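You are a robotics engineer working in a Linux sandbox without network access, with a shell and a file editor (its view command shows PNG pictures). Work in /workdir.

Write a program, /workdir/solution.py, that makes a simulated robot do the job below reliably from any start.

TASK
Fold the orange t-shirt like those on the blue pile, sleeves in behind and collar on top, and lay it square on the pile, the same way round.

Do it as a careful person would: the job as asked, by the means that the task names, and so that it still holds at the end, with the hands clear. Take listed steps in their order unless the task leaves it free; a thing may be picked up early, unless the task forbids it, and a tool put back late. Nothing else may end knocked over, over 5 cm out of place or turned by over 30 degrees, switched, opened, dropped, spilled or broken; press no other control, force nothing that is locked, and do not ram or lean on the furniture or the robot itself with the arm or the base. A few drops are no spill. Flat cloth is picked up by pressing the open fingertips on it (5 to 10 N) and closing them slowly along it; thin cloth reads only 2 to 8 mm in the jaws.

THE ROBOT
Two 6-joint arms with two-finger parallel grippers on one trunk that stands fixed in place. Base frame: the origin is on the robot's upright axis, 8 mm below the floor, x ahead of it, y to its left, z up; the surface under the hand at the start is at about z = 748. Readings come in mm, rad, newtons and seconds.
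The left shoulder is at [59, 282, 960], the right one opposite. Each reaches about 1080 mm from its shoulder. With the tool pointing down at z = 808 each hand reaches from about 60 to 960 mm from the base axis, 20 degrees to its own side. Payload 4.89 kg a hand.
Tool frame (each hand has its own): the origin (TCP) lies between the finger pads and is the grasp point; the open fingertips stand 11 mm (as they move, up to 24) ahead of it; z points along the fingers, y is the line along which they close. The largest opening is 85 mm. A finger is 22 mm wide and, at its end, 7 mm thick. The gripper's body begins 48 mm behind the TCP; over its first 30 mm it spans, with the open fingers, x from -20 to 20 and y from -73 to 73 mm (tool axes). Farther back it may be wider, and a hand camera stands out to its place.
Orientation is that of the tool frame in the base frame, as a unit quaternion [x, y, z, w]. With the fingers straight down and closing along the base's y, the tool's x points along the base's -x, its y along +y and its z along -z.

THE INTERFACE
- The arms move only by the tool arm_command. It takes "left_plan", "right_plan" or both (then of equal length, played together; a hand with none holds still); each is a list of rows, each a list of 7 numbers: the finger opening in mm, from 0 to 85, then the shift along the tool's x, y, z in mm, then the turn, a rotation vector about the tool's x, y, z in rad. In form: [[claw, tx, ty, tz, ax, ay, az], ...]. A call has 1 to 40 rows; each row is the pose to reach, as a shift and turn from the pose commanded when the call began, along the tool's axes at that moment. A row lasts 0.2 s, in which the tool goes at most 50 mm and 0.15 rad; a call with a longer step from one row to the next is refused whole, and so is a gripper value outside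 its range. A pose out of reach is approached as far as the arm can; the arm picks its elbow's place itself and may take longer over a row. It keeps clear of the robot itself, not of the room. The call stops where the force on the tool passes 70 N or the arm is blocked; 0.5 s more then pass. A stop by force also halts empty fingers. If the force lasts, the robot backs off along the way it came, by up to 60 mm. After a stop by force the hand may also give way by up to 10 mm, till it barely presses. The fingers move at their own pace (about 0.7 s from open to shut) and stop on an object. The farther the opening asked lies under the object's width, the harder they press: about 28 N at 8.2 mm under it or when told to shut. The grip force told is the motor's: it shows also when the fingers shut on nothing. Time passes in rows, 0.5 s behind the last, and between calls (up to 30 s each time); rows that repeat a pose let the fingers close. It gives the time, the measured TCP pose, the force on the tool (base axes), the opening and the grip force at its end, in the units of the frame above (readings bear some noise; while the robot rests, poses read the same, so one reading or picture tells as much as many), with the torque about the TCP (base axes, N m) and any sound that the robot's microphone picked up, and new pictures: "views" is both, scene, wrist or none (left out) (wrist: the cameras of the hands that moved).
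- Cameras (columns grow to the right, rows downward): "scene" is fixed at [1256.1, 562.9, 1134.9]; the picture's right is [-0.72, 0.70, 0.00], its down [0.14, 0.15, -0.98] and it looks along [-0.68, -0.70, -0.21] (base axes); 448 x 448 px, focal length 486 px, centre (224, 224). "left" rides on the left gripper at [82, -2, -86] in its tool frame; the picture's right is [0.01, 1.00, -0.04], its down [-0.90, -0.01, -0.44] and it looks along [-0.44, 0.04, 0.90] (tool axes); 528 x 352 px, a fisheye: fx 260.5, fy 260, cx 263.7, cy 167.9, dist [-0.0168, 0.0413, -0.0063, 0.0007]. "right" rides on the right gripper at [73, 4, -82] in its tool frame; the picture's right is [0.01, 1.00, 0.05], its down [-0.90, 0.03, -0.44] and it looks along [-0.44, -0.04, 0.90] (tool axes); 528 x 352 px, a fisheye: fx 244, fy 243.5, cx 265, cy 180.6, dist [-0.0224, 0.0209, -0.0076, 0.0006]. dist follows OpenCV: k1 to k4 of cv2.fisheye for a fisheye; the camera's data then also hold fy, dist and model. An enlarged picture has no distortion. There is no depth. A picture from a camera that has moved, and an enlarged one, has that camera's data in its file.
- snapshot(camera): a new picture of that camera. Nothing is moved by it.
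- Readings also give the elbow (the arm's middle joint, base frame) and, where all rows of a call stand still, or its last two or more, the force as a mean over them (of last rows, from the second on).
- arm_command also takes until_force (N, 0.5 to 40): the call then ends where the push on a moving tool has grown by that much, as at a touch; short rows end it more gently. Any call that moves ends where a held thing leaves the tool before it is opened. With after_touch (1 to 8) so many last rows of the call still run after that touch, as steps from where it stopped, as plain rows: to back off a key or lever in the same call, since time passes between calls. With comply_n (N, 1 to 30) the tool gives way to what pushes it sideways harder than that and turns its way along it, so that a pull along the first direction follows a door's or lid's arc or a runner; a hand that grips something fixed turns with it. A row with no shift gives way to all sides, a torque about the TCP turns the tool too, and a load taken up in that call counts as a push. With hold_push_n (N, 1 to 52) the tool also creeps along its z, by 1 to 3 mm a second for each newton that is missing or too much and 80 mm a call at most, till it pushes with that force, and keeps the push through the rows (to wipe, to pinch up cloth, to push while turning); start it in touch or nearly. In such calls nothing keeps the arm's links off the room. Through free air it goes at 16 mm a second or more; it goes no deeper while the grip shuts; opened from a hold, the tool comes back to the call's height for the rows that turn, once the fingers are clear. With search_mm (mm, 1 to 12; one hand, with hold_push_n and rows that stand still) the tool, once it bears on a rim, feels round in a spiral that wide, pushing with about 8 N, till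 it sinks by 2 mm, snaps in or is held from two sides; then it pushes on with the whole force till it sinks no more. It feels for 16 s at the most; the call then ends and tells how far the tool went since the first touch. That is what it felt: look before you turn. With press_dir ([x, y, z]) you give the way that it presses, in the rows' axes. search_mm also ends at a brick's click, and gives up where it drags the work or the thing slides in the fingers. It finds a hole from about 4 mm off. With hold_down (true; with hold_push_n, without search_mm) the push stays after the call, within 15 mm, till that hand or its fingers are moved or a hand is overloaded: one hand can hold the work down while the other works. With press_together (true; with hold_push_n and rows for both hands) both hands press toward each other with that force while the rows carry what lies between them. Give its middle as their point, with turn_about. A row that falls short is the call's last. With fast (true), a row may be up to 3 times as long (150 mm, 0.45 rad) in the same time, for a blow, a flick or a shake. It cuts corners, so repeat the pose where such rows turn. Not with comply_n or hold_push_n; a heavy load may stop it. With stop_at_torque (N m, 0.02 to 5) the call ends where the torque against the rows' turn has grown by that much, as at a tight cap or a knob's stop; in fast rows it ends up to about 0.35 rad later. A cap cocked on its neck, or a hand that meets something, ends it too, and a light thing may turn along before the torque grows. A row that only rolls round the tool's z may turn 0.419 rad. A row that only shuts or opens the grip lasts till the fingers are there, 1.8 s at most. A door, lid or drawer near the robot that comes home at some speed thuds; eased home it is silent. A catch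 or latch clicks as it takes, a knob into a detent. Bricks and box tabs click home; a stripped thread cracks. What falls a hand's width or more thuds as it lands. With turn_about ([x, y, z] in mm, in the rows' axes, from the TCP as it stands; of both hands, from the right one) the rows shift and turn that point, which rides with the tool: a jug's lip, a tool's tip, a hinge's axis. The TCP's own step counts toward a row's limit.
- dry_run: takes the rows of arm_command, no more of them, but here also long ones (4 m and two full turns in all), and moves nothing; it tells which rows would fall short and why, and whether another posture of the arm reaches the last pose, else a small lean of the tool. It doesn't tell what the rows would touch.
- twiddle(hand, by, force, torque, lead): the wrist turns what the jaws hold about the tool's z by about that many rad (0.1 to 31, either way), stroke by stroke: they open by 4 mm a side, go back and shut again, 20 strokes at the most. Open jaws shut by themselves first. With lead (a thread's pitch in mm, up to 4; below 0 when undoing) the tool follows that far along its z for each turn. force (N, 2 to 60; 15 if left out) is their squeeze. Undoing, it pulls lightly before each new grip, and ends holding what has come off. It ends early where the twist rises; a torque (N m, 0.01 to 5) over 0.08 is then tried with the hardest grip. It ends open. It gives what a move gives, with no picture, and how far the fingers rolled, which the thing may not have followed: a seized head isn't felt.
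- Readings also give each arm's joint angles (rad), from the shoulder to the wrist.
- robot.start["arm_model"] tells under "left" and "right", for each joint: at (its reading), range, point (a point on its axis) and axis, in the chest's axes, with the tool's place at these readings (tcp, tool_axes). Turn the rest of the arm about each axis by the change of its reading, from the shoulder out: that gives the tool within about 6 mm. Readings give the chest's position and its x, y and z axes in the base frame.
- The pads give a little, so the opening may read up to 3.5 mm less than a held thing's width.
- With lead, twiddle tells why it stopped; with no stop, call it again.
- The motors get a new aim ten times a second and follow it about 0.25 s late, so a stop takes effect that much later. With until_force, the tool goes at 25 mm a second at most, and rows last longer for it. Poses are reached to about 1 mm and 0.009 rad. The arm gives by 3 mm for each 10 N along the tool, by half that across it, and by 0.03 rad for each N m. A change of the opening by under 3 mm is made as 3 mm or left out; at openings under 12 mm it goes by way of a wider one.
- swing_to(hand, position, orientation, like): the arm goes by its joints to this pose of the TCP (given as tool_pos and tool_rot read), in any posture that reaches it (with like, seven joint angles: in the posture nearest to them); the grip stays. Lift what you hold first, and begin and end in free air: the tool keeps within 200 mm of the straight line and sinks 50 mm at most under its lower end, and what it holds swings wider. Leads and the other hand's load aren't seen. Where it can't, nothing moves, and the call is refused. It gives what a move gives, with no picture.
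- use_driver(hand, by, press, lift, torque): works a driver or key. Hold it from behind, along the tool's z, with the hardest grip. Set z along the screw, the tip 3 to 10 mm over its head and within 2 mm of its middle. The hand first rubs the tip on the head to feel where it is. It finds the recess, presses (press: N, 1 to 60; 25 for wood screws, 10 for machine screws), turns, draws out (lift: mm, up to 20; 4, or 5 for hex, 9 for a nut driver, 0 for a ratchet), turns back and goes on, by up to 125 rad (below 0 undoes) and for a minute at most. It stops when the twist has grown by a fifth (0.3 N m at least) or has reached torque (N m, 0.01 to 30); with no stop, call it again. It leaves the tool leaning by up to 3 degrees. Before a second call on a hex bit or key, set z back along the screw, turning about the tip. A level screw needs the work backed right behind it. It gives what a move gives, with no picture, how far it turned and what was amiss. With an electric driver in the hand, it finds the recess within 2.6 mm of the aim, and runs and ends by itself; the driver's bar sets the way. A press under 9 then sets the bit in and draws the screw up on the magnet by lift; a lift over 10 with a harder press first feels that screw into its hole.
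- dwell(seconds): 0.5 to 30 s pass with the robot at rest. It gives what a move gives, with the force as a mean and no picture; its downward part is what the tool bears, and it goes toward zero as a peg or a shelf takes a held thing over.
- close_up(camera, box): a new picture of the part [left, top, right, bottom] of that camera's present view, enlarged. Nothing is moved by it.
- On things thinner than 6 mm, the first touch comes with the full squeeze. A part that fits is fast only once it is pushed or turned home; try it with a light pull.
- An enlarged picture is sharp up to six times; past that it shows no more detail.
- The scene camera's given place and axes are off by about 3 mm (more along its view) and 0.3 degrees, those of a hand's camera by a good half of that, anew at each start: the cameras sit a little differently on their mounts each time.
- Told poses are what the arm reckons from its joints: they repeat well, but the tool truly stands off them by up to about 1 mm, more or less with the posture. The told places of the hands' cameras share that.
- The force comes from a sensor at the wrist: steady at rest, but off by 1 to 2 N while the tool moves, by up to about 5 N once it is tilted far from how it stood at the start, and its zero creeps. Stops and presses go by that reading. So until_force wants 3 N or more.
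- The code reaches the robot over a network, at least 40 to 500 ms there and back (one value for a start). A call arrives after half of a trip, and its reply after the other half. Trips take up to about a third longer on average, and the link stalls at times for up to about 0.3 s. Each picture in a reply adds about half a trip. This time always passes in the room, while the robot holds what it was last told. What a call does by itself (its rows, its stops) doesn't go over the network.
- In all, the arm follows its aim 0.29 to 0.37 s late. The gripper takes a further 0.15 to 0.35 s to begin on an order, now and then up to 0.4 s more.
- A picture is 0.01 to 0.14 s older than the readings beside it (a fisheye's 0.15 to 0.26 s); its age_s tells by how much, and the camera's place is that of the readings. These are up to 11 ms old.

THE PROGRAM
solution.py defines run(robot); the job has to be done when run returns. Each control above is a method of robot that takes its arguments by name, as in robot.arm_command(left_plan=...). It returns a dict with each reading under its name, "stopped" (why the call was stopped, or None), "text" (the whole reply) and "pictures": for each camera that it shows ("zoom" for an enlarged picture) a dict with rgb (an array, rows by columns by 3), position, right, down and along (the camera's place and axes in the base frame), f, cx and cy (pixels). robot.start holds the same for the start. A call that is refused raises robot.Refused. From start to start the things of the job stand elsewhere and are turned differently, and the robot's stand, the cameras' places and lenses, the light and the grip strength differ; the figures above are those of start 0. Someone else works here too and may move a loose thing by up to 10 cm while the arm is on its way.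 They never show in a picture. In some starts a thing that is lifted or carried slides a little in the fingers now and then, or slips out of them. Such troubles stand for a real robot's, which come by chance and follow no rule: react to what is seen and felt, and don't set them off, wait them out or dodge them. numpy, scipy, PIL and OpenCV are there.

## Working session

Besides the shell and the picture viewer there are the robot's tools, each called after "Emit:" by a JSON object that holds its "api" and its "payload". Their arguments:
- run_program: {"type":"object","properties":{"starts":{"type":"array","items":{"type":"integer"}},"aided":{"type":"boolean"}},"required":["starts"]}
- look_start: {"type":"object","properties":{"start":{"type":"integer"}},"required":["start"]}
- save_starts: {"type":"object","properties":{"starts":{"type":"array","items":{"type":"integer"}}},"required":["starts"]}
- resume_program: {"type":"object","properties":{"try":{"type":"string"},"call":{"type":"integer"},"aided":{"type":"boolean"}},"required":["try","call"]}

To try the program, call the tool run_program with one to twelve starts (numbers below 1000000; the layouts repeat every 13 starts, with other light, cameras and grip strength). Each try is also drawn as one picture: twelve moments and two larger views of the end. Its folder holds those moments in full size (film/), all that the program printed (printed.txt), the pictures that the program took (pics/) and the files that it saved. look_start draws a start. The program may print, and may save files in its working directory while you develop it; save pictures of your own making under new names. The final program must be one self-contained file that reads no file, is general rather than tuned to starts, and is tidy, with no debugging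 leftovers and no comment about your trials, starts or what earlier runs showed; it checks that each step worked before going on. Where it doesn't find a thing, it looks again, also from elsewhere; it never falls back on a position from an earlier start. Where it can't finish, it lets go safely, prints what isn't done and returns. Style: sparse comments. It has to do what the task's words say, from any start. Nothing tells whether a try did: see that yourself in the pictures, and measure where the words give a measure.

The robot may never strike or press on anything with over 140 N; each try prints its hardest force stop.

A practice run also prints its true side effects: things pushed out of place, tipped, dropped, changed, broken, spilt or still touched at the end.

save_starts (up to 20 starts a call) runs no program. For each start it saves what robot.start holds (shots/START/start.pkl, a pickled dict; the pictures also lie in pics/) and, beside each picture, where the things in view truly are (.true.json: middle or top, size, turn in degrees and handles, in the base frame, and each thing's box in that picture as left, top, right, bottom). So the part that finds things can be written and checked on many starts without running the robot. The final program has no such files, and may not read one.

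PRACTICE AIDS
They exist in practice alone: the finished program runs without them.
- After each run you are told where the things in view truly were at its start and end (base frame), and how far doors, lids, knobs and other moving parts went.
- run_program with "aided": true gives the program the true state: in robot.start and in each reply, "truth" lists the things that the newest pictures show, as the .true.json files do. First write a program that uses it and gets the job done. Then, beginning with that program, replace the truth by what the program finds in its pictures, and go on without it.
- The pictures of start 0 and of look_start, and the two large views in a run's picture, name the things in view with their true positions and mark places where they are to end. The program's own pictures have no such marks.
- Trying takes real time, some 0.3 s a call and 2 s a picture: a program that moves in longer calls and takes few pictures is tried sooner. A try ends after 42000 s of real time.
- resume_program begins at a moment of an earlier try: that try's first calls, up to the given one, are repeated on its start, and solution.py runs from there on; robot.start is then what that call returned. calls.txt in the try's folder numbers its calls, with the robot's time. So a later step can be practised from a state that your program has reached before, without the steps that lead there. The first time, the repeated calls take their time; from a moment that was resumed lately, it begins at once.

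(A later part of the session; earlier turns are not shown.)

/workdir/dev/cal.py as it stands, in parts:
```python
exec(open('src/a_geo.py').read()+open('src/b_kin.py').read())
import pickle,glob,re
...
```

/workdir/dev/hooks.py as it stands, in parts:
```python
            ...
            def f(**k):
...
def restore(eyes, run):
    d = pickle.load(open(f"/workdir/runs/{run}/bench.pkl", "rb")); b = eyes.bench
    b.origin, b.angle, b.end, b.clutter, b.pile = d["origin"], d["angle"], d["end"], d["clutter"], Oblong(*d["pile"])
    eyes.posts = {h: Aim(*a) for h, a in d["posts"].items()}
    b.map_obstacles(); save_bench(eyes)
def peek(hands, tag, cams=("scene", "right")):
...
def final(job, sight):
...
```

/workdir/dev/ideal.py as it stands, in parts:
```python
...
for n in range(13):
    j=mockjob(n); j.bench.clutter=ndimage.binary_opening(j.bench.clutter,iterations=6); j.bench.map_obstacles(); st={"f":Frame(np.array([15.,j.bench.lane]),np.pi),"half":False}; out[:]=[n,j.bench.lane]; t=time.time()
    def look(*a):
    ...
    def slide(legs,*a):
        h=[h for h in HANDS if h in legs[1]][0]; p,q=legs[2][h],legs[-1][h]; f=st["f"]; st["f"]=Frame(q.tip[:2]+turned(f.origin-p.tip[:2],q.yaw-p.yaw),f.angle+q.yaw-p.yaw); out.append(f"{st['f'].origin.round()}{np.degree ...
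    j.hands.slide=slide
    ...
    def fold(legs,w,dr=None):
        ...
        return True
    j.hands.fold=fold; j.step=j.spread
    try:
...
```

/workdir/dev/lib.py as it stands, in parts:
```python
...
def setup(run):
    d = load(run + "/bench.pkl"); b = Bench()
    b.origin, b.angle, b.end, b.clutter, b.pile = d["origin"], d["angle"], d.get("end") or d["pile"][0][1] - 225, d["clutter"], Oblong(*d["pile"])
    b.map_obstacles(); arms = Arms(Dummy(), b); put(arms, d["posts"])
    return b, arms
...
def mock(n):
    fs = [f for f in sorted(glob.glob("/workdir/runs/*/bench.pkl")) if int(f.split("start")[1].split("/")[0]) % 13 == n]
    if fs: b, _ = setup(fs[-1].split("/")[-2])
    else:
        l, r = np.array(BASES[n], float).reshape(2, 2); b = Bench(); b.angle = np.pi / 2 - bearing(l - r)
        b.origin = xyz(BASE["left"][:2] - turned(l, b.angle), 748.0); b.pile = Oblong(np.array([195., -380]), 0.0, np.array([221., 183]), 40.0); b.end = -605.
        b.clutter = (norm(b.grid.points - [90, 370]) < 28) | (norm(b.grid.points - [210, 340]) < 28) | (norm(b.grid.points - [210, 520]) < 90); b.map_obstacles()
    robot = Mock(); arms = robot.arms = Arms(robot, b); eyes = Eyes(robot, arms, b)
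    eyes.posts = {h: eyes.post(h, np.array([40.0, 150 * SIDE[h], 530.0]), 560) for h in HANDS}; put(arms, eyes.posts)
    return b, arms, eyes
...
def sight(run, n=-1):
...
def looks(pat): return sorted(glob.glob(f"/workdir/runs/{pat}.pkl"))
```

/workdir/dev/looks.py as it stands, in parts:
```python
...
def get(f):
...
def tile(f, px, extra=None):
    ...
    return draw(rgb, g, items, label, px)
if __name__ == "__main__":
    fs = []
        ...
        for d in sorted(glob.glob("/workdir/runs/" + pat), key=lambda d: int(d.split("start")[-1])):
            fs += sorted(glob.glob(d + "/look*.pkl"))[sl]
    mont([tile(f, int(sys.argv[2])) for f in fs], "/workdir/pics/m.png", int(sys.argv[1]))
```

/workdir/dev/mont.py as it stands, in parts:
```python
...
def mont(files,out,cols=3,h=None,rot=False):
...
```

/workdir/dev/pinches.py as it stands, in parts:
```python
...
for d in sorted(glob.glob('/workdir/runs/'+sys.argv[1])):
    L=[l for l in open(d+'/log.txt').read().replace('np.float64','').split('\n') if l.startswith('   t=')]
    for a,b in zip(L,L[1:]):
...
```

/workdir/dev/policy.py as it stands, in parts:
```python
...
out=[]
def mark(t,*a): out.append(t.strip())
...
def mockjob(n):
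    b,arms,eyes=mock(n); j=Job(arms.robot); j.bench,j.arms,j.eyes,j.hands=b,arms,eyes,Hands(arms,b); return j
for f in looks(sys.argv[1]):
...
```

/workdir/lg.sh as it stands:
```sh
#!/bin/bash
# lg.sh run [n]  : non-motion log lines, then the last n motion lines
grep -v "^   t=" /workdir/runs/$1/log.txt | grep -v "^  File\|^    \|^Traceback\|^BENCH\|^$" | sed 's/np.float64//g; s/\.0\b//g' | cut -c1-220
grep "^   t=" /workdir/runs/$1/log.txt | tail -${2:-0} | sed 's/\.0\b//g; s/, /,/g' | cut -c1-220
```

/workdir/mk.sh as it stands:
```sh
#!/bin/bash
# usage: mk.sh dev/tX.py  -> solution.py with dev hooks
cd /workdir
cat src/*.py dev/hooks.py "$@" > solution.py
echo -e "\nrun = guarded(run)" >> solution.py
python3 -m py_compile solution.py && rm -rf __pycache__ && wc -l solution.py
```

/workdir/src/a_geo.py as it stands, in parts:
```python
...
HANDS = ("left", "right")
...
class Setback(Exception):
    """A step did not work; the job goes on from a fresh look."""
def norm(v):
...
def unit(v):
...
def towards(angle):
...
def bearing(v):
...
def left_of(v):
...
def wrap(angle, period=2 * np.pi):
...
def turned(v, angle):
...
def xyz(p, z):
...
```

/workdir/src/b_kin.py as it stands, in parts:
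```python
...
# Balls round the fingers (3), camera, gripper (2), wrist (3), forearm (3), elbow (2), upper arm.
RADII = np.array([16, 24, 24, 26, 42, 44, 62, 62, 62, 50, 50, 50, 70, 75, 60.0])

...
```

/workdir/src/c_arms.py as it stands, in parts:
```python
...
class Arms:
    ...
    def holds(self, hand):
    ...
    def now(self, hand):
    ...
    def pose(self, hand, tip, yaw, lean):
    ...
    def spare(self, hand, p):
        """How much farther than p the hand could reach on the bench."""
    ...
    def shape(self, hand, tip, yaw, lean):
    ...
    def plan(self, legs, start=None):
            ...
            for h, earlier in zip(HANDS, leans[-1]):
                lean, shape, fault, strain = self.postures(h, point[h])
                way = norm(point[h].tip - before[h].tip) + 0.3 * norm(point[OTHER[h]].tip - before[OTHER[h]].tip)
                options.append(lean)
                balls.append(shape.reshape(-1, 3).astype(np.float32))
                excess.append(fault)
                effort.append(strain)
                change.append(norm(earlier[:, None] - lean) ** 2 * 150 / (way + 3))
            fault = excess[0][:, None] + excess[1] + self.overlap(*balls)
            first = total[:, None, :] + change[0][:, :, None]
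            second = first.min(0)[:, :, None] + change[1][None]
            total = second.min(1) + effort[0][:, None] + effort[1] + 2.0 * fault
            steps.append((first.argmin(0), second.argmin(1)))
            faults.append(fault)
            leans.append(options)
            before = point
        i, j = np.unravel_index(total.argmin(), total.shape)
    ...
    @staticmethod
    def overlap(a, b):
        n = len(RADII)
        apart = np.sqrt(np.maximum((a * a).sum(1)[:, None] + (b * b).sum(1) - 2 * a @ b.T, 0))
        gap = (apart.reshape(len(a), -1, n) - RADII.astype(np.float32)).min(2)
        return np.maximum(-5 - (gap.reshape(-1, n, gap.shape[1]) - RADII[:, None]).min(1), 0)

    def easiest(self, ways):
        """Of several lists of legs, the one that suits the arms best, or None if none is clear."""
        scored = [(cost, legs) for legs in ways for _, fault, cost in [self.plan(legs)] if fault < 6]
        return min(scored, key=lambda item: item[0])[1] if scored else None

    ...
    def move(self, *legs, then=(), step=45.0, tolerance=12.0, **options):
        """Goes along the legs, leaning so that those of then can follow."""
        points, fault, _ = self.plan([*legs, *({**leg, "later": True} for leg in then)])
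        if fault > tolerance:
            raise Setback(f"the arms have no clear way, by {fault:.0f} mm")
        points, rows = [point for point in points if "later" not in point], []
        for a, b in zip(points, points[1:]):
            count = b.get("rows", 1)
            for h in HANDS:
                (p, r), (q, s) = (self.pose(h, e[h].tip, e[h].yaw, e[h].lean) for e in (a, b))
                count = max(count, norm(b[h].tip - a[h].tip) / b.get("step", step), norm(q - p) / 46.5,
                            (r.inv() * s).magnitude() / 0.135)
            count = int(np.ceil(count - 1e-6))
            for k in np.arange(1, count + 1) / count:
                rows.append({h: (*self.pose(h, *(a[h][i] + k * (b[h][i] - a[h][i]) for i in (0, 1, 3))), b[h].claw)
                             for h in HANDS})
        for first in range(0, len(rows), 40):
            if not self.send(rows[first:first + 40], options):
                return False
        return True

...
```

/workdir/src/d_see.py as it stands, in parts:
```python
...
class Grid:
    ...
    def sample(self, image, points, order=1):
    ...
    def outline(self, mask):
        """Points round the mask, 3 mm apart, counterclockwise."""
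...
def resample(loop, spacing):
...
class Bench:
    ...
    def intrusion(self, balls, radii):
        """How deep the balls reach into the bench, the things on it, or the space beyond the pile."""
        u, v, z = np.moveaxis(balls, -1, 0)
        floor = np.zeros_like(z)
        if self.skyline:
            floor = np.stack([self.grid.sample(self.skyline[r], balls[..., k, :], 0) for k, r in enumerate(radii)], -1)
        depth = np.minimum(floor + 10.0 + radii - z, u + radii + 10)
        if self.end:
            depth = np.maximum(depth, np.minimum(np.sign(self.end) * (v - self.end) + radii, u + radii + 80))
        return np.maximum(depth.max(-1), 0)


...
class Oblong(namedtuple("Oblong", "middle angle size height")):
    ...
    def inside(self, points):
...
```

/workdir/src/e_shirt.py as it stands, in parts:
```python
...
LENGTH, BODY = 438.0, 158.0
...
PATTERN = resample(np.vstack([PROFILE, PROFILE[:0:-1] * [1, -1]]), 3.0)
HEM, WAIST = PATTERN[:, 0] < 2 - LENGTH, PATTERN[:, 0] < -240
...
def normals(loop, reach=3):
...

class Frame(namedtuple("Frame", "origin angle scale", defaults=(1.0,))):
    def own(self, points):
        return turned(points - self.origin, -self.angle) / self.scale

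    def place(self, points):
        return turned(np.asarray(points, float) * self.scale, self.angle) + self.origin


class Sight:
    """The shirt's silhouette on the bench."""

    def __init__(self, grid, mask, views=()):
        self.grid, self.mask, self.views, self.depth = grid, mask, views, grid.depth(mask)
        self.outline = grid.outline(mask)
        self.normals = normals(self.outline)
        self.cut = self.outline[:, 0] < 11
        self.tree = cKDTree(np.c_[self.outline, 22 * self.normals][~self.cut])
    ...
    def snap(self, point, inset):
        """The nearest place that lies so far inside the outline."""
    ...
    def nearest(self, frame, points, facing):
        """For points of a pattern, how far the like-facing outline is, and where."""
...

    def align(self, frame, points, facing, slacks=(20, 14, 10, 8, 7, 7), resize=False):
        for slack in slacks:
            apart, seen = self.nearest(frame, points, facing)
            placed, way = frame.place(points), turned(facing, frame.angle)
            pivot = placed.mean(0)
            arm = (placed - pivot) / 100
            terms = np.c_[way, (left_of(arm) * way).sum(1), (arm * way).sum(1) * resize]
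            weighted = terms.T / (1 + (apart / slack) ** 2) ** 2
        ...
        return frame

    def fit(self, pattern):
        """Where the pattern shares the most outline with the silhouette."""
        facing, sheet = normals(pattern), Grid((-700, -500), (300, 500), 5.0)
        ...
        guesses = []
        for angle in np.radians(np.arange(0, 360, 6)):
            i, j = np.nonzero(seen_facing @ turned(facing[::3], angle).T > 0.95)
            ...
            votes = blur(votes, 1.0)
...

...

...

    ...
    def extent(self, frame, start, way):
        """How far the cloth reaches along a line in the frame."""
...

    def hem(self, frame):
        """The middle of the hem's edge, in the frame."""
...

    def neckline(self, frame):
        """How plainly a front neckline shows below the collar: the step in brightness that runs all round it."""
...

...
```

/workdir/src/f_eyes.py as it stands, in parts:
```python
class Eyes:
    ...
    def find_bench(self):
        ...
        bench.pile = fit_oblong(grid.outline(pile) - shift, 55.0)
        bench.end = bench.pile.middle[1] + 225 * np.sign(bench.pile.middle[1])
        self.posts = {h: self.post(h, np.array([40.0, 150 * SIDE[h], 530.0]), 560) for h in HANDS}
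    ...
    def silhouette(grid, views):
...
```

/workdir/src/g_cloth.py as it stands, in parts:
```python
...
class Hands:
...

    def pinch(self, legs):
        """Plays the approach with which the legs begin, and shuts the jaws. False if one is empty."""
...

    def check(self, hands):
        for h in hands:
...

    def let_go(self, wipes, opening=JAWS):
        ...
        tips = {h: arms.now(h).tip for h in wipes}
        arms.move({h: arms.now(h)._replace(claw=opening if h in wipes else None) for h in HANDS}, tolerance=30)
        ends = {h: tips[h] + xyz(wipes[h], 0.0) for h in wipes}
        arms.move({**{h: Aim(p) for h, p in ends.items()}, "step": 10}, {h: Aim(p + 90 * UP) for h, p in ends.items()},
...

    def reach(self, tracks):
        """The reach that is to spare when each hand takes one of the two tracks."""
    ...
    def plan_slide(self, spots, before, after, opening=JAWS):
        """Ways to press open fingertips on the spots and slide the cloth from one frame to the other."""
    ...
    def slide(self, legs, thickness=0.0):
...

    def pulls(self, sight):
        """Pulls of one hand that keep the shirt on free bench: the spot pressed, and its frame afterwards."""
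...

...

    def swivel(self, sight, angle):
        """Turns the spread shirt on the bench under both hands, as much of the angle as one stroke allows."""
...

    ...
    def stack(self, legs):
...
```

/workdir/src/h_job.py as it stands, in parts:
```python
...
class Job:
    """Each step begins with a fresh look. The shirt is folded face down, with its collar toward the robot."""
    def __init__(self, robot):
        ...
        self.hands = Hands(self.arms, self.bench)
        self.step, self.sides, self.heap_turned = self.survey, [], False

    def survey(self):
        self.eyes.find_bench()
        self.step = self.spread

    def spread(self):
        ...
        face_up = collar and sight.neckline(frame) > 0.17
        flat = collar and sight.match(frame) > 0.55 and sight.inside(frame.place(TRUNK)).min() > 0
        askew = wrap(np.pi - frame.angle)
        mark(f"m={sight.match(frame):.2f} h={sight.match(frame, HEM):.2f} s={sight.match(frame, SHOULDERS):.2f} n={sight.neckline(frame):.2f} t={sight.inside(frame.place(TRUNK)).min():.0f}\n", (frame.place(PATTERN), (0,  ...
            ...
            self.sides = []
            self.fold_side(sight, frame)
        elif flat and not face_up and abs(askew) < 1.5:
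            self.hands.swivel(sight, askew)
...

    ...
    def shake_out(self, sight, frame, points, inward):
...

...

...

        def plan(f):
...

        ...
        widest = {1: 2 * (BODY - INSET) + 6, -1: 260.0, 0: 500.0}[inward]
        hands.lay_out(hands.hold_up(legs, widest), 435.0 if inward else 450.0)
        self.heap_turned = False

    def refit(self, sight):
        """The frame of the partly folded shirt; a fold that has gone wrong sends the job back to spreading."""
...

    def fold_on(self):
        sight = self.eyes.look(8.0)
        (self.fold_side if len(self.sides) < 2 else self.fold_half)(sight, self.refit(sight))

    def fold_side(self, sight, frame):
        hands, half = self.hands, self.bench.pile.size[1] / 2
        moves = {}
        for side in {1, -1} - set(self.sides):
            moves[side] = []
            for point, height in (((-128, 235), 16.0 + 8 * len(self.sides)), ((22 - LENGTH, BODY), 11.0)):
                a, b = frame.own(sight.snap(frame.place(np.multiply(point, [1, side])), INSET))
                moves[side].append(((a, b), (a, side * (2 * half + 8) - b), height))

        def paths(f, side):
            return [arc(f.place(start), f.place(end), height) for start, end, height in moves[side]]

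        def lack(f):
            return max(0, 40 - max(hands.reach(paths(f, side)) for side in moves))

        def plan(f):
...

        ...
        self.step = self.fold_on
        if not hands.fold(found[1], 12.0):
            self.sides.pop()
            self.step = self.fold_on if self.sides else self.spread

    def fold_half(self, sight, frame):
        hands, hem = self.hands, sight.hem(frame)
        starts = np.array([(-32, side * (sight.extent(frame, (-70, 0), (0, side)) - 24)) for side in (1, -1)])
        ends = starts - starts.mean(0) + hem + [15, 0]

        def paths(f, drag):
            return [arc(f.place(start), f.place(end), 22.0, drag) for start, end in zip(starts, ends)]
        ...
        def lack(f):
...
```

View /workdir/pics/m.png

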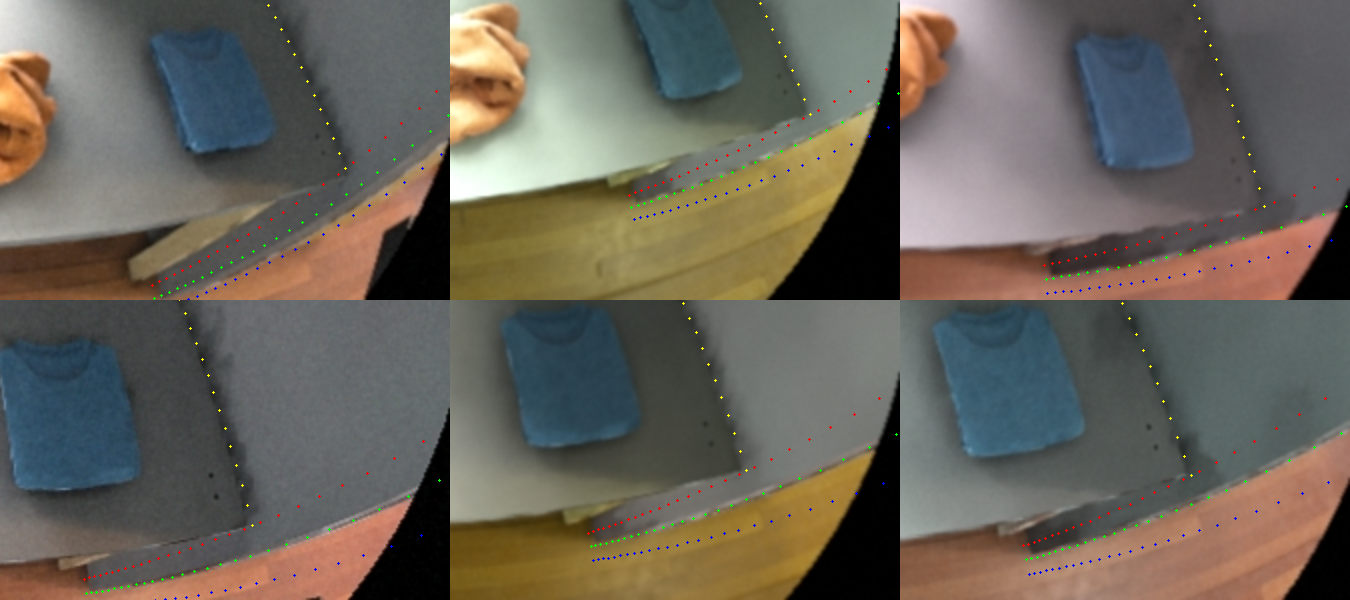

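```bash
cd /workdir && cat > /tmp/ed.py <<'E'
def edit(p, *pairs):
    p='/workdir/src/'+p; s=open(p).read()
    for a,b in pairs:
        if isinstance(a,tuple):
            i=s.index(a[0]); j=s.index(a[1],i) if a[1] else len(s); s=s[:i]+b+s[j:]
        else:
            assert s.count(a)==1,(p,a,s.count(a)); s=s.replace(a,b)
    open(p,'w').write(s)
E
cp /tmp/ed.py dev/ed.py; cd dev && python3 - <<'E'
from ed import edit
edit('b_kin.py',("62, 62, 62, 50, 50, 50, 70, 75, 60.0","62, 70, 62, 50, 50, 50, 70, 83, 60.0"))
edit('c_arms.py',
("fault = excess[0][:, None] + excess[1] + self.overlap(*balls)","fault = excess[0][:, None] + excess[1] + np.maximum(-5 - self.gaps(*balls), 0)"),
(("    def overlap(a, b):","    def easiest"),'''    def gaps(a, b):
        """The least room between the arms, for each posture of the one and of the other."""
        n = len(RADII)
        apart = np.sqrt(np.maximum((a * a).sum(1)[:, None] + (b * b).sum(1) - 2 * a @ b.T, 0))
        gap = (apart.reshape(len(a), -1, n) - RADII.astype(np.float32)).min(2)
        return (gap.reshape(-1, n, gap.shape[1]) - RADII[:, None]).min(1)

'''),
(('''            count = b.get("rows", 1)''','''            count = int(np.ceil'''),'''            gap = min(self.gaps(*(self.shape(h, e[h].tip, e[h].yaw, e[h].lean)[0] for h in HANDS)).min() for e in (a, b))
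            count, ways = b.get("rows", 1), []
            for h in HANDS:
                (p, r), (q, s) = (self.pose(h, e[h].tip, e[h].yaw, e[h].lean) for e in (a, b))
                ways.append(norm(q - p))
                count = max(count, norm(b[h].tip - a[h].tip) / b.get("step", step), (r.inv() * s).magnitude() / 0.135)
            # A row is cut short where one arm steps into the room that the other is just leaving.
            count = max(count, max(ways) / 46.5, min(ways) / max(gap + 8, 12))
'''))
edit('d_see.py',("""            depth = np.maximum(depth, np.minimum(np.sign(self.end) * (v - self.end) + radii, u + radii + 80))
""","""            aside, before = np.sign(self.end) * (self.end - v), -55 - u
            apart = np.where((aside > 0) & (before > 0), np.hypot(aside, before), np.maximum(aside, before))
            depth = np.maximum(depth, radii - apart)
"""))
edit('f_eyes.py',("+ 225 * np.sign","+ 243 * np.sign"))
edit('g_cloth.py',
(("    def pinch(self, legs):","    def check"),'''    def jaws(self, hands, opening):
        self.arms.move({h: self.arms.now(h)._replace(claw=opening if h in hands else None) for h in HANDS}, tolerance=30)

    def pinch(self, legs):
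        """Plays the approach with which the legs begin, and shuts the jaws. False if one stays empty."""
        arms, hands = self.arms, [h for h in HANDS if h in legs[1]]
        arms.move(*legs[:3], then=legs[3:])
        self.jaws(hands, 0.0)
        for h in hands:
            if not arms.holds(h):
                still, dip = {k: arms.now(k) for k in HANDS}, legs[2][h].dip
                again = still[h]._replace(claw=legs[0][h].claw + 12, lean=still[h].lean - 0.6 * dip)
                arms.move(*({**still, h: again._replace(tip=again.tip + xyz(8 * unit(dip), z)), "rows": 4} for z in (20, -1)))
                self.jaws([h], 0.0)
        return all(arms.holds(h) for h in hands)

'''),
("""        arms.move({h: arms.now(h)._replace(claw=opening if h in wipes else None) for h in HANDS}, tolerance=30)
""","""        self.jaws(wipes, opening)
"""),
(("    def pulls(self, sight):","    def swivel"),'''    def single_pulls(self, sight):
        """Pulls by one hand, which the cloth trails: the spots pressed, the cloth's frames, and the effort."""
        spread = norm(sight.cloth - sight.middle).mean() ** 2
        for spot in (sight.snap(p, 35.0) for p in sight.outline[::22]):
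            for off in (0.0, -0.3, 0.3, -0.6, 0.6):
                way, angle = turned(unit(spot - sight.middle), off), 0.0
                creasing = max(1.0, np.ptp(sight.outline @ left_of(way)) / 230) ** 2
                for length in range(25, 200, 25):
                    arm = turned(spot - sight.middle, angle)
                    angle += 25 * left_of(arm) @ way / (spread + arm @ arm)
                    after = Frame(spot + length * way, angle)
                    hand = max(HANDS, key=lambda h: self.arms.spare(h, [spot, after.origin]).min())
                    yield [{hand: spot}], Frame(spot, 0.0), after, creasing * (0.1 * length + 15 * abs(off))

    def double_pulls(self, sight):
        """The same for both hands, at two places along the leading edge."""
        inner = sight.cloth[sight.inside(sight.cloth) > 30]
        for way in towards(np.arange(16) * np.pi / 8):
            across = (inner - sight.middle) @ left_of(way)
            ends = [[inner[np.argmax(inner @ way - 4 * abs(across - k * end))] for k in (0.7, 0.5, 0.3)]
                    for end in (across.max(), across.min())]
            pairs = sorted(itertools.product(*ends), key=lambda pair: -norm(pair[0] - pair[1]))
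            spots = [dict(zip(hands, pair)) for pair in pairs for hands in (HANDS, HANDS[::-1]) if norm(pair[0] - pair[1]) > 150]
            for length, bend in itertools.product(range(25, 200, 25), (0.0, -1.0, 1.0)):
                after = Frame(sight.middle + length * way, bend * length / 800)
                yield spots, Frame(sight.middle, 0.0), after, (0.1 + 0.05 * abs(bend)) * length

    def bring(self, sight, frame, lack, works, thickness=0.0):
        """Pulls the shirt over free bench to where its frame lacks least and, if possible, the next step works."""
        arms, bench, rim, options = self.arms, self.bench, sight.outline[::8], []
        room = min(8.0, bench.grid.sample(bench.room, rim).min())
        for choices, before, after, effort in itertools.chain(self.single_pulls(sight), self.double_pulls(sight)):
            def carried(p):
                return after.place(before.own(p))

            moved = carried(rim)
            if bench.grid.sample(bench.room, moved).min() < room or moved[:, 0].min() < -20 or moved[:, 0].max() > 570:
                continue
            choices = [spots for spots in choices if all(min(p[0], carried(p)[0]) > 25 and arms.spare(h, [p, carried(p)]).min() > 20
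                                                         for h, p in spots.items())]
            if choices:
                goal = Frame(carried(frame.origin), frame.angle + after.angle)
                options.append((lack(goal) + effort, goal, choices[:4], before, after))
        options = sorted(options, key=lambda option: option[0])[:30]
        for _, _, choices, before, after in itertools.chain((option for option in options if works(option[1])), options):
            for spots in choices:
                legs = arms.easiest(self.plan_slide(spots, before, after, 50.0))
                if legs:
                    return self.slide(legs, thickness)
        raise Setback("the shirt cannot be pulled into reach")

'''))
edit('e_shirt.py',
(("class Frame(","class Sight"),'''class Frame(namedtuple("Frame", "origin angle")):
    def own(self, points):
        return turned(points - self.origin, -self.angle)

    def place(self, points):
        return turned(np.asarray(points, float), self.angle) + self.origin


'''),
(("    def align(","    def fit("),'''    def align(self, frame, points, facing):
        for slack in (20, 14, 10, 8, 7, 7):
            apart, seen = self.nearest(frame, points, facing)
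            placed, way = frame.place(points), turned(facing, frame.angle)
            pivot = placed.mean(0)
            terms = np.c_[way, (left_of(placed - pivot) * way).sum(1) / 100]
            weighted = terms.T / (1 + (apart / slack) ** 2) ** 2
            du, dv, turn = np.linalg.solve(weighted @ terms + np.eye(3), weighted @ ((seen - placed) * way).sum(1))
            frame = Frame(pivot + [du, dv] + turned(frame.origin - pivot, turn / 100), wrap(frame.angle + turn / 100))
        return frame

'''))
E
grep -n "scale\|resize" ../src/*.py; sed -i 's/o = arms.overlap(\(.*\))\[0, 0\]/o = max(0, -5 - arms.gaps(\1)[0, 0])/' lib.py; grep -n "arms.gaps" lib.py | cut -c1-150
```

```text
../src/a_geo.py:61:        scale = t * np.polyval([*pic["dist"][::-1], 1.0], t * t) / r
../src/a_geo.py:63:        scale = 1 / np.maximum(z, 1e-3)
../src/a_geo.py:64:    return np.stack([pic["cx"] + pic["f"] * x * scale,
../src/a_geo.py:65:                     pic["cy"] + pic.get("fy", pic["f"]) * y * scale], -1)
42:        o = max(0, -5 - arms.gaps(*[x[0].reshape(-1, 3).astype(np.float32) for x in r])[0, 0])
```

```bash
cd /workdir/dev && python3 - <<'E'
from ed import edit
edit('e_shirt.py',
('''    def fit(self, pattern):
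        """Where the pattern shares the most outline with the silhouette."""''','''    def fit(self, pattern, leeway=np.pi):
        """Where the pattern shares the most outline with the silhouette, its collar about toward the robot."""'''),
("for angle in np.radians(np.arange(0, 360, 6)):","for angle in np.pi + np.arange(-leeway, leeway, 0.105):"),
(("    def hem(self","    def neckline"),'''    def edges(self, frame, stations):
        """How far the cloth reaches to either side of the frame's axis at these places along it."""
        return {side: np.array([self.extent(frame, (a, 0), (0, side)) for a in stations]) for side in (1, -1)}

    def hem(self, frame):
        """The middle of the hem's edge, in the frame."""
        a = 90 - LENGTH - np.median([self.extent(frame, (90 - LENGTH, b), (-1, 0)) for b in range(-60, 61, 20)])
        edges = self.edges(frame, a + np.array([30, 45, 60]))
        return np.array([a, np.median(edges[1] - edges[-1]) / 2])

    def spine(self, half, sides):
        """The frame that runs from the hem to the collar of a shirt whose sides are folded in to that half width."""
        beyond = np.max([-half + 0 * PATTERN[:, 1], *(side * PATTERN[:, 1] - half for side in sides)], 0)
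        frame = self.fit(resample(PATTERN[beyond < 0], 3.0), 1.0)
        top = (PATTERN[:, 0] > -60) & (beyond < -8)
        collar = self.align(frame, PATTERN[top], normals(PATTERN)[top]).place([-15, 0])
        hem = self.hem(frame)
        if len(sides) == 1:
            hem[1] = sides[0] * (np.median(self.edges(frame, hem[0] + np.array([30, 60, 90]))[sides[0]]) - half)
        along = unit(collar - frame.place(hem))
        return Frame(collar + 15 * along, bearing(along))

'''))
edit('h_job.py',
("self.step, self.sides, self.heap_turned = self.survey, [], False","self.step, self.sides, self.half = self.survey, [], None\n        self.heap_turned, self.shakes = False, 0"),
("""        self.eyes.find_bench()
""","""        self.eyes.find_bench()
        self.half = self.bench.pile.size[1] / 2 - 2
"""),
("> 0.17","> 0.21"),
("TRUNK)).min() > 0\n","TRUNK)).min() > 4 - 4 * self.shakes\n"),
("self.fold_side(sight, frame)\n        elif","self.fold_side(sight, sight.spine(self.half, []))\n        elif"),
("""435.0 if inward else 450.0)
        self.heap_turned = False
""","""450.0)
        self.heap_turned, self.shakes = False, self.shakes + 1
"""),
(("    def refit","    def fold_side"),'''    def fold_on(self):
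        """Checks the side folds by the shirt's width, and makes the next fold."""
        sight = self.eyes.look(8.0)
        for sides in (self.sides, self.sides[:-1]):
            frame = sight.spine(self.half, sides)
            waist, chest = sight.edges(frame, range(-240, -401, -40)), sight.edges(frame, range(-70, -191, -30))
            misfit = waist[1] + waist[-1] - (2 * BODY - len(sides) * (BODY - self.half))
            mark(f"{misfit.round().astype(int).tolist()}{[chest[s].max() for s in sides]}\\n".replace(" ", ""), (frame.place([(a, b * self.half) for a in range(0, -440, -8) for b in (-1, 0, 1)]), (0, 255, 0), 1))
            if sides and abs(misfit).max() < 35 and all(chest[side].max() < self.half + 35 for side in sides):
                self.sides = sides
                return (self.fold_side if len(sides) < 2 else self.fold_half)(sight, frame)
        self.step = self.spread

'''),
("hands, half = self.hands, self.bench.pile.size[1] / 2\n        moves = {}","hands, moves = self.hands, {}"),
("""for point, height in (((-128, 235), 16.0 + 8 * len(self.sides)), ((22 - LENGTH, BODY), 11.0)):""",
 """for point, height, slack in (((-128, 235), 16.0 + 8 * len(self.sides), 2), ((22 - LENGTH, BODY), 11.0, 9)):"""),
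("side * (2 * half + 8) - b","side * (2 * self.half + slack) - b"),
("""        if not hands.fold(found[1], 12.0):
            self.sides.pop()
            self.step = self.fold_on if self.sides else self.spread
""","""        hands.fold(found[1], 12.0)
"""),
(("        starts = np.array([(-32","        def paths(f, drag)"),'''        across = [side * (edge[0] - 20) for side, edge in sight.edges(frame, [-75]).items()]
        starts = np.array([(np.clip(sight.extent(frame, (-90, b), (1, 0)) - 112, -60, -34), b) for b in across])
        ends = hem + starts * [-1, 1] - [15, np.mean(across)]

'''))
E
cd ..; cat > dev/t9.py <<'E'

def run(robot):
    job = Job(robot); restore(job.eyes, RUN); job.half = job.bench.pile.size[1] / 2 - 2
    job.step, job.sides, job.shakes = getattr(job, STEP), SIDES, 2
    for _ in range(12):
        job.step()
        if job.step is None or job.step.__name__ == STOP: break
E
sed -i 's/j.bench,j.arms,j.eyes,j.hands=b,arms,eyes,Hands(arms,b); return j/j.bench,j.arms,j.eyes,j.hands=b,arms,eyes,Hands(arms,b); j.half=89.; j.shakes=2; return j/' dev/policy.py
sed -i 's/d.get("end") or d\["pile"\]\[0\]\[1\] - 225/d["pile"][0][1] - 243/; s/b.end = -605\./b.end = -623./' dev/lib.py
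sed -i 's/d\["angle"\], d\["end"\], d\["clutter"\]/d["angle"], d["pile"][0][1] - 243, d["clutter"]/' dev/hooks.py
python3 - <<'E'
s=open('/workdir/dev/ideal.py').read()
s=s.replace("np.array([15.,j.bench.lane])","np.array([25.,j.bench.lane])").replace('''out.append(f"{st['f'].origin.round()}''','''out.append(f"{sum(h in legs[1] for h in HANDS)}h{st['f'].origin.round()}''')
s=s.replace("    j.hands.fold=fold;","""    def stack(legs):
        h=[h for h in HANDS if h in legs[1]][0]; P=j.arms.plan(legs)[0][-len(legs)+2:]; l=np.array([p[h].lean for p in P]); out.append(f"stack {l.min(0).round(1)}{l.max(0).round(1)}")
    j.hands.stack=stack
    j.hands.fold=fold;""")
open('/workdir/dev/ideal.py','w').write(s)
E
timeout 560 python3 dev/ideal.py 2>&1 | sed 's/np.float64//g' | cut -c1-260
```

```text
0 50.0 2h[ -4. 119.]0 side 2h[ -4. -56.]0 side 1h[ 21. -56.]0 half 275 1h[-197.   -8.]0 stack [-0.  0.][0.  0.3] 7
1 20.0 side 2h[ -4. -49.]0 side 1h[ 21. -49.]0 half 290 1h[-195.  -38.]0 stack [-0.  -0.4][0.1 0.3] 7
2 54.0 side side half 230 stack [ 0.1 -0.1][0.3 0.3] 2
3 38.0 side 2h[-13. 130.]0 side 1h[ 36. 135.]0 half 185 stack [-0.  0.][0.  0.2] 6
4 46.0 side 2h[-13. -46.]0 side 1h[ 36. -41.]0 half 185 stack [-0.  0.][0.  0.2] 5
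5 -28.0 side 2h[-10.   7.]0 side 1h[39. 12.]0 half 200 stack [-0.  0.][0.  0.3] 6
6 14.0 side side half 185 stack [-0.1 -0.2][0.  0.3] 2
7 4.0 side 2h[-13.  96.]0 side 2h[ 33. 116.]0 half 185 stack [-0.1  0. ][0.  0.2] 6
8 58.0 side 2h[ 25. 233.]0 side half 185 stack [0. 0.][0. 0.] 4
9 46.0 side 2h[-13. -46.]0 side 1h[ 36. -41.]-0 half 245 stack [ 0.  -0.2][0.2 0. ] 6
10 76.0 side 2h[-14. -74.]9 side 1h[ 36. -67.]9 half 245 1h[-149.  -25.]2 stack [-0.  0.][0.  0.2] 5
11 14.0 side side half 185 stack [-0.  0.][0.  0.3] 3
12 14.0 2h[-10. -21.]0 side 2h[-10.  79.]0 side 2h[36. 98.]0 half 185 stack [-0.  0.][0.  0.2] 7
```

```bash
cd /workdir && cat > /tmp/s.py <<'E'
exec(open('/workdir/dev/looks.py').read().split('if __name__')[0])
ims=[]
for n,k,sides in ((3,32,[]),(7,24,[]),(0,32,[1]),(3,36,[-1]),(8,36,[-1]),(5,32,[-1]),(7,32,[-1]),(2,36,[1,-1]),(2,36,[1]),(10,36,[1]),(3,44,[1,-1]),(8,44,[1,-1]),(1,44,[1,-1]),(7,36,[1,-1])):
    def extra(L,s,f):
        fr=s.spine(89.,sides); w,c=s.edges(fr,range(-240,-401,-40)),s.edges(fr,range(-70,-191,-30))
        mis=w[1]+w[-1]-(2*BODY-len(sides)*(BODY-89)); it=[(fr.place([(a,b*89) for a in range(0,-440,-8) for b in (-1,0,1)]),(0,255,0),1)]
        if len(sides)==2:
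            across=[side*(e[0]-20) for side,e in s.edges(fr,[-75]).items()]
            it.append((fr.place([(np.clip(s.extent(fr,(-90,b),(1,0))-112,-60,-34),b) for b in across]),(255,0,0),5))
        return it,f"{mis.round().astype(int).tolist()}\n{[float(c[x].max()) for x in sides]}"
    ims.append(tile(f'/workdir/runs/032_start{n}/look{k:03d}.pkl',250,extra))
mont(ims,'/workdir/pics/m.png',7)
E
python3 /tmp/s.py && echo ok
```

```text
ok
```

View /workdir/pics/m.png

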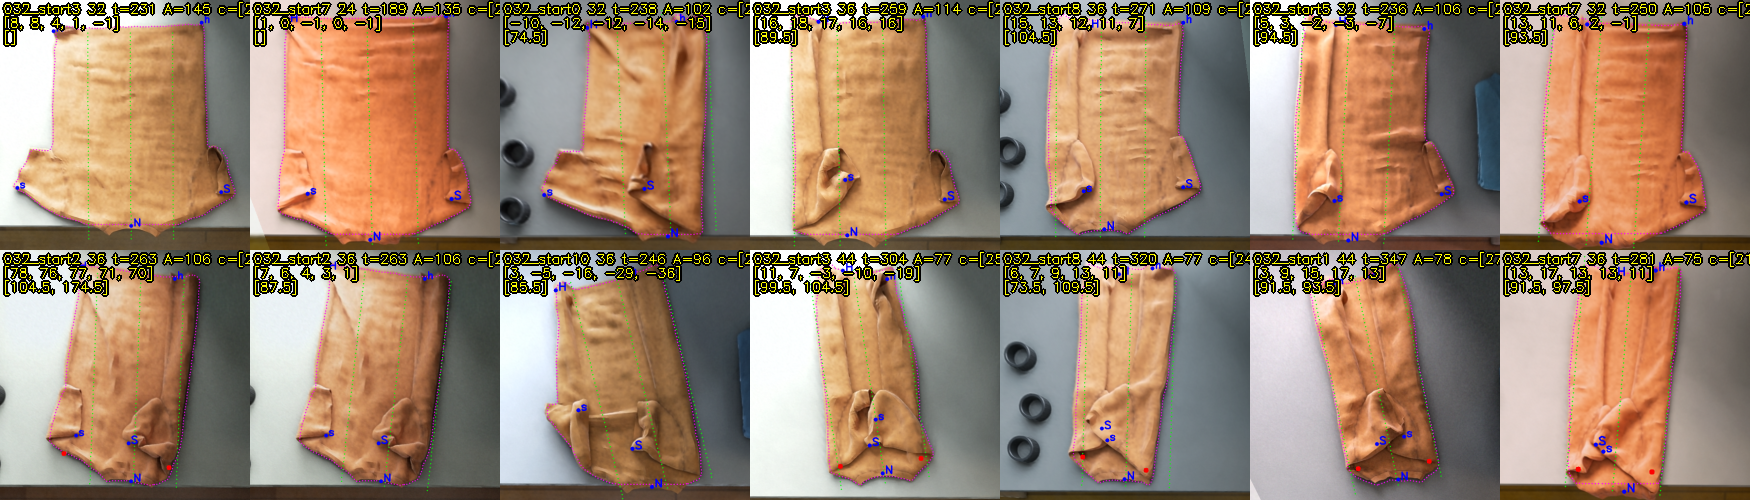

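```bash
cd /workdir/dev && python3 - <<'E'
from ed import edit
edit('e_shirt.py',("top = (PATTERN[:, 0] > -60) & (beyond < -8)","top = ~WAIST & (beyond < -8)"))
edit('h_job.py',("return max(0, 40 - max(hands.reach(paths(f, side)) for side in moves))","return max(0, 30 - max(hands.reach(paths(f, side)) for side in moves)) + 0.6 * max(0, 20 - f.origin[0])"))
E
cd ..; cat >> dev/hooks.py <<'E'
PEEKS = False
_jaws = Hands.jaws
def _jaws2(self, hands, opening):
    if PEEKS and opening > 0: peek(self, "held", tuple(hands))
    _jaws(self, hands, opening)
    if PEEKS and opening > 0: peek(self, "open", tuple(hands))
Hands.jaws = _jaws2
E
timeout 560 python3 dev/ideal.py 2>&1 | sed 's/np.float64//g; s/ stack.*//' | cut -c1-260; echo 'RUN, STEP, SIDES, STOP, PEEKS = "032_start4", "spread", [], "", True' > dev/p.py; ./mk.sh dev/p.py dev/t9.py
```

```text
0 50.0 2h[ -4. 119.]0 side 2h[ -4. -56.]0 side 1h[ 21. -56.]0 half 275 1h[-197.   -8.]0
1 20.0 side 2h[ 25. -80.]0 side half 290 1h[-191.  -74.]0
2 54.0 side side half 230
3 38.0 side 2h[ 25. 163.]-0 side half 185
4 46.0 side 2h[ 25. -79.]0 side half 185 1h[-180.  -33.]-0
5 -28.0 side 2h[25. 47.]0 side half 185
6 14.0 side side half 185
7 4.0 side 2h[ 25. 179.]0 side half 185
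8 58.0 side 2h[ 25. 233.]0 side half 185
9 46.0 side 2h[  25. -104.]0 side half 230 1h[-165.  -41.]0
10 76.0 side 2h[ 25. -74.]0 side half 260 1h[-153.  -18.]0
11 14.0 side side half 185
12 14.0 2h[  6. -32.]0 side 2h[13. 95.]-7 side half 170
1447 solution.py
```

Emit:
{"api": "resume_program", "payload": {"try": "032_start4", "call": 70, "aided": true}}

```text
start 4: the program ran to its end; ended at 330 s after 87 calls; force stops 0; side effects: none; picture: runs/033_start4/film.png
truly, at the start (base frame, mm): orange t-shirt middle [850.0, -173.0, 771.0], its own corners (two of the hem, then the upper outer ends) [[869.0, -177.0, 747.0], [829.0, -124.0, 747.0], [803.0, -90.0, 751.0], [924.0, -239.0, 746.0]], the middle of its top edge [838.0, -58.0, 747.0], 24% lying open; shade ring middle [703.0, 231.0, 754.0], turned 40.0 degrees; shade ring middle [776.0, 200.0, 754.0], turned -41.0 degrees; folded blue t-shirt middle [742.0, -498.0, 777.0], turned -95.0 degrees; folded blue t-shirt middle [752.0, -506.0, 755.0], turned -97.0 degrees; enamel shade middle [780.0, 347.0, 758.0], turned 40.0 degrees; shade ring middle [888.0, 196.0, 754.0], turned -14.0 degrees
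truly, at the end (base frame, mm): orange t-shirt middle [728.0, -501.0, 800.0], its own corners (two of the hem, then the upper outer ends) [[809.0, -473.0, 801.0], [807.0, -547.0, 794.0], [770.0, -469.0, 809.0], [738.0, -409.0, 792.0]], the middle of its top edge [842.0, -509.0, 789.0], 27% lying open; folded blue t-shirt middle [742.0, -498.0, 777.0], turned -95.0 degrees; folded blue t-shirt middle [752.0, -506.0, 755.0], turned -97.0 degrees
FINAL far/left [7. 5.] near/right [ 7. 12.] size [227. 204.] turn 5
```

```bash
cd /workdir; ./lg.sh 033_start4 | grep -v PEEK | cut -c1-150; cat > dev/seq.py <<'E'
# seq.py run cols px [peekpat] -> looks, final and peeks
exec(open('/workdir/dev/looks.py').read().split('if __name__')[0])
px=int(sys.argv[3]); ims=[]
for run in sys.argv[1].split(','):
    d=glob.glob('/workdir/runs/'+run+'*')[0]
    if len(sys.argv)>4:
        for f in sorted(glob.glob(f'{d}/k_{sys.argv[4]}.png')):
            im=Image.open(f); im=im if 'scene' in f else im.crop((88,0,440,352)); im=np.array(im.resize((px,px),Image.LANCZOS)); cv2.putText(im,f.split('/k_')[1][:-4],(3,13),0,0.45,(255,255,0),1); ims.append(Image.fromarray(im))
    ims+=[tile(f,px) for f in sorted(glob.glob(d+'/look*.pkl'))[int(os.environ.get("FROM",0)):]]
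    if os.path.exists(d+'/final.png'): ims.append(Image.open(d+'/final.png').resize((px,px)))
mont(ims,'/workdir/pics/m.png',int(sys.argv[2]))
E
python3 dev/seq.py 033 6 300 '*[do][_p]*[lr][ei]*' && echo ok; grep -n "close_up" runs/033_start4/calls.txt | tail -12 | cut -d: -f2 | tr '\n' ';'
```

```text
LOOK 4 area 142455 open 0.96 top 27 lane 48 [[437, 198, 11], [445, -97, 10], [95, -144, 18], [103, 275, 10], [18, 41, 1]]
MARK m=0.87 h=1.00 s=0.97 n=0.08 t=12
MARK side
LOOK 8 area 108939 open 0.74 top 31 lane 46 [[440, 196, 12], [445, 15, 13], [97, 83, 16], [104, 275, 11], [20, 40, 1]]
MARK [-3,-4,-3,-4,-3][(88.5)]
MARK bring
LOOK 12 area 109561 open 0.73 top 31 lane 46 [[438, 100, 11], [441, -80, 12], [97, -11, 16], [109, 186, 11], [21, -53, 1]]
MARK [1,-1,1,1,0][(93.5)]
MARK side
LOOK 16 area 76674 open 0.51 top 34 lane 46 [[437, -12, 16], [443, -75, 11], [95, -20, 15], [110, -87, 24], [21, -53, 1]]
MARK [-1,0,2,0,0][(93.5),(89.5)]
MARK half
MARK drift [-25.  -0.]
LOOK 23 area 36666 open 0.24 top 57 lane 56 [[307, -22, 16], [318, -81, 6], [281, -19, 21], [243, 47, 4], [285, -52, 32]]
MARK [214. 192.] 0.01
FINAL far/left [7. 5.] near/right [ 7. 12.] size [227. 204.] turn 5
ok
57 138.1 s close_up;58 138.5 s close_up;75 185.1 s close_up;76 185.2 s close_up;92 216.0 s close_up;93 216.2 s close_up;102 238.1 s close_up;103 238.3 s close_up;118 269.9 s close_up;119 270.1 s close_up;142 306.4 s close_up;143 306.6 s close_up;
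```

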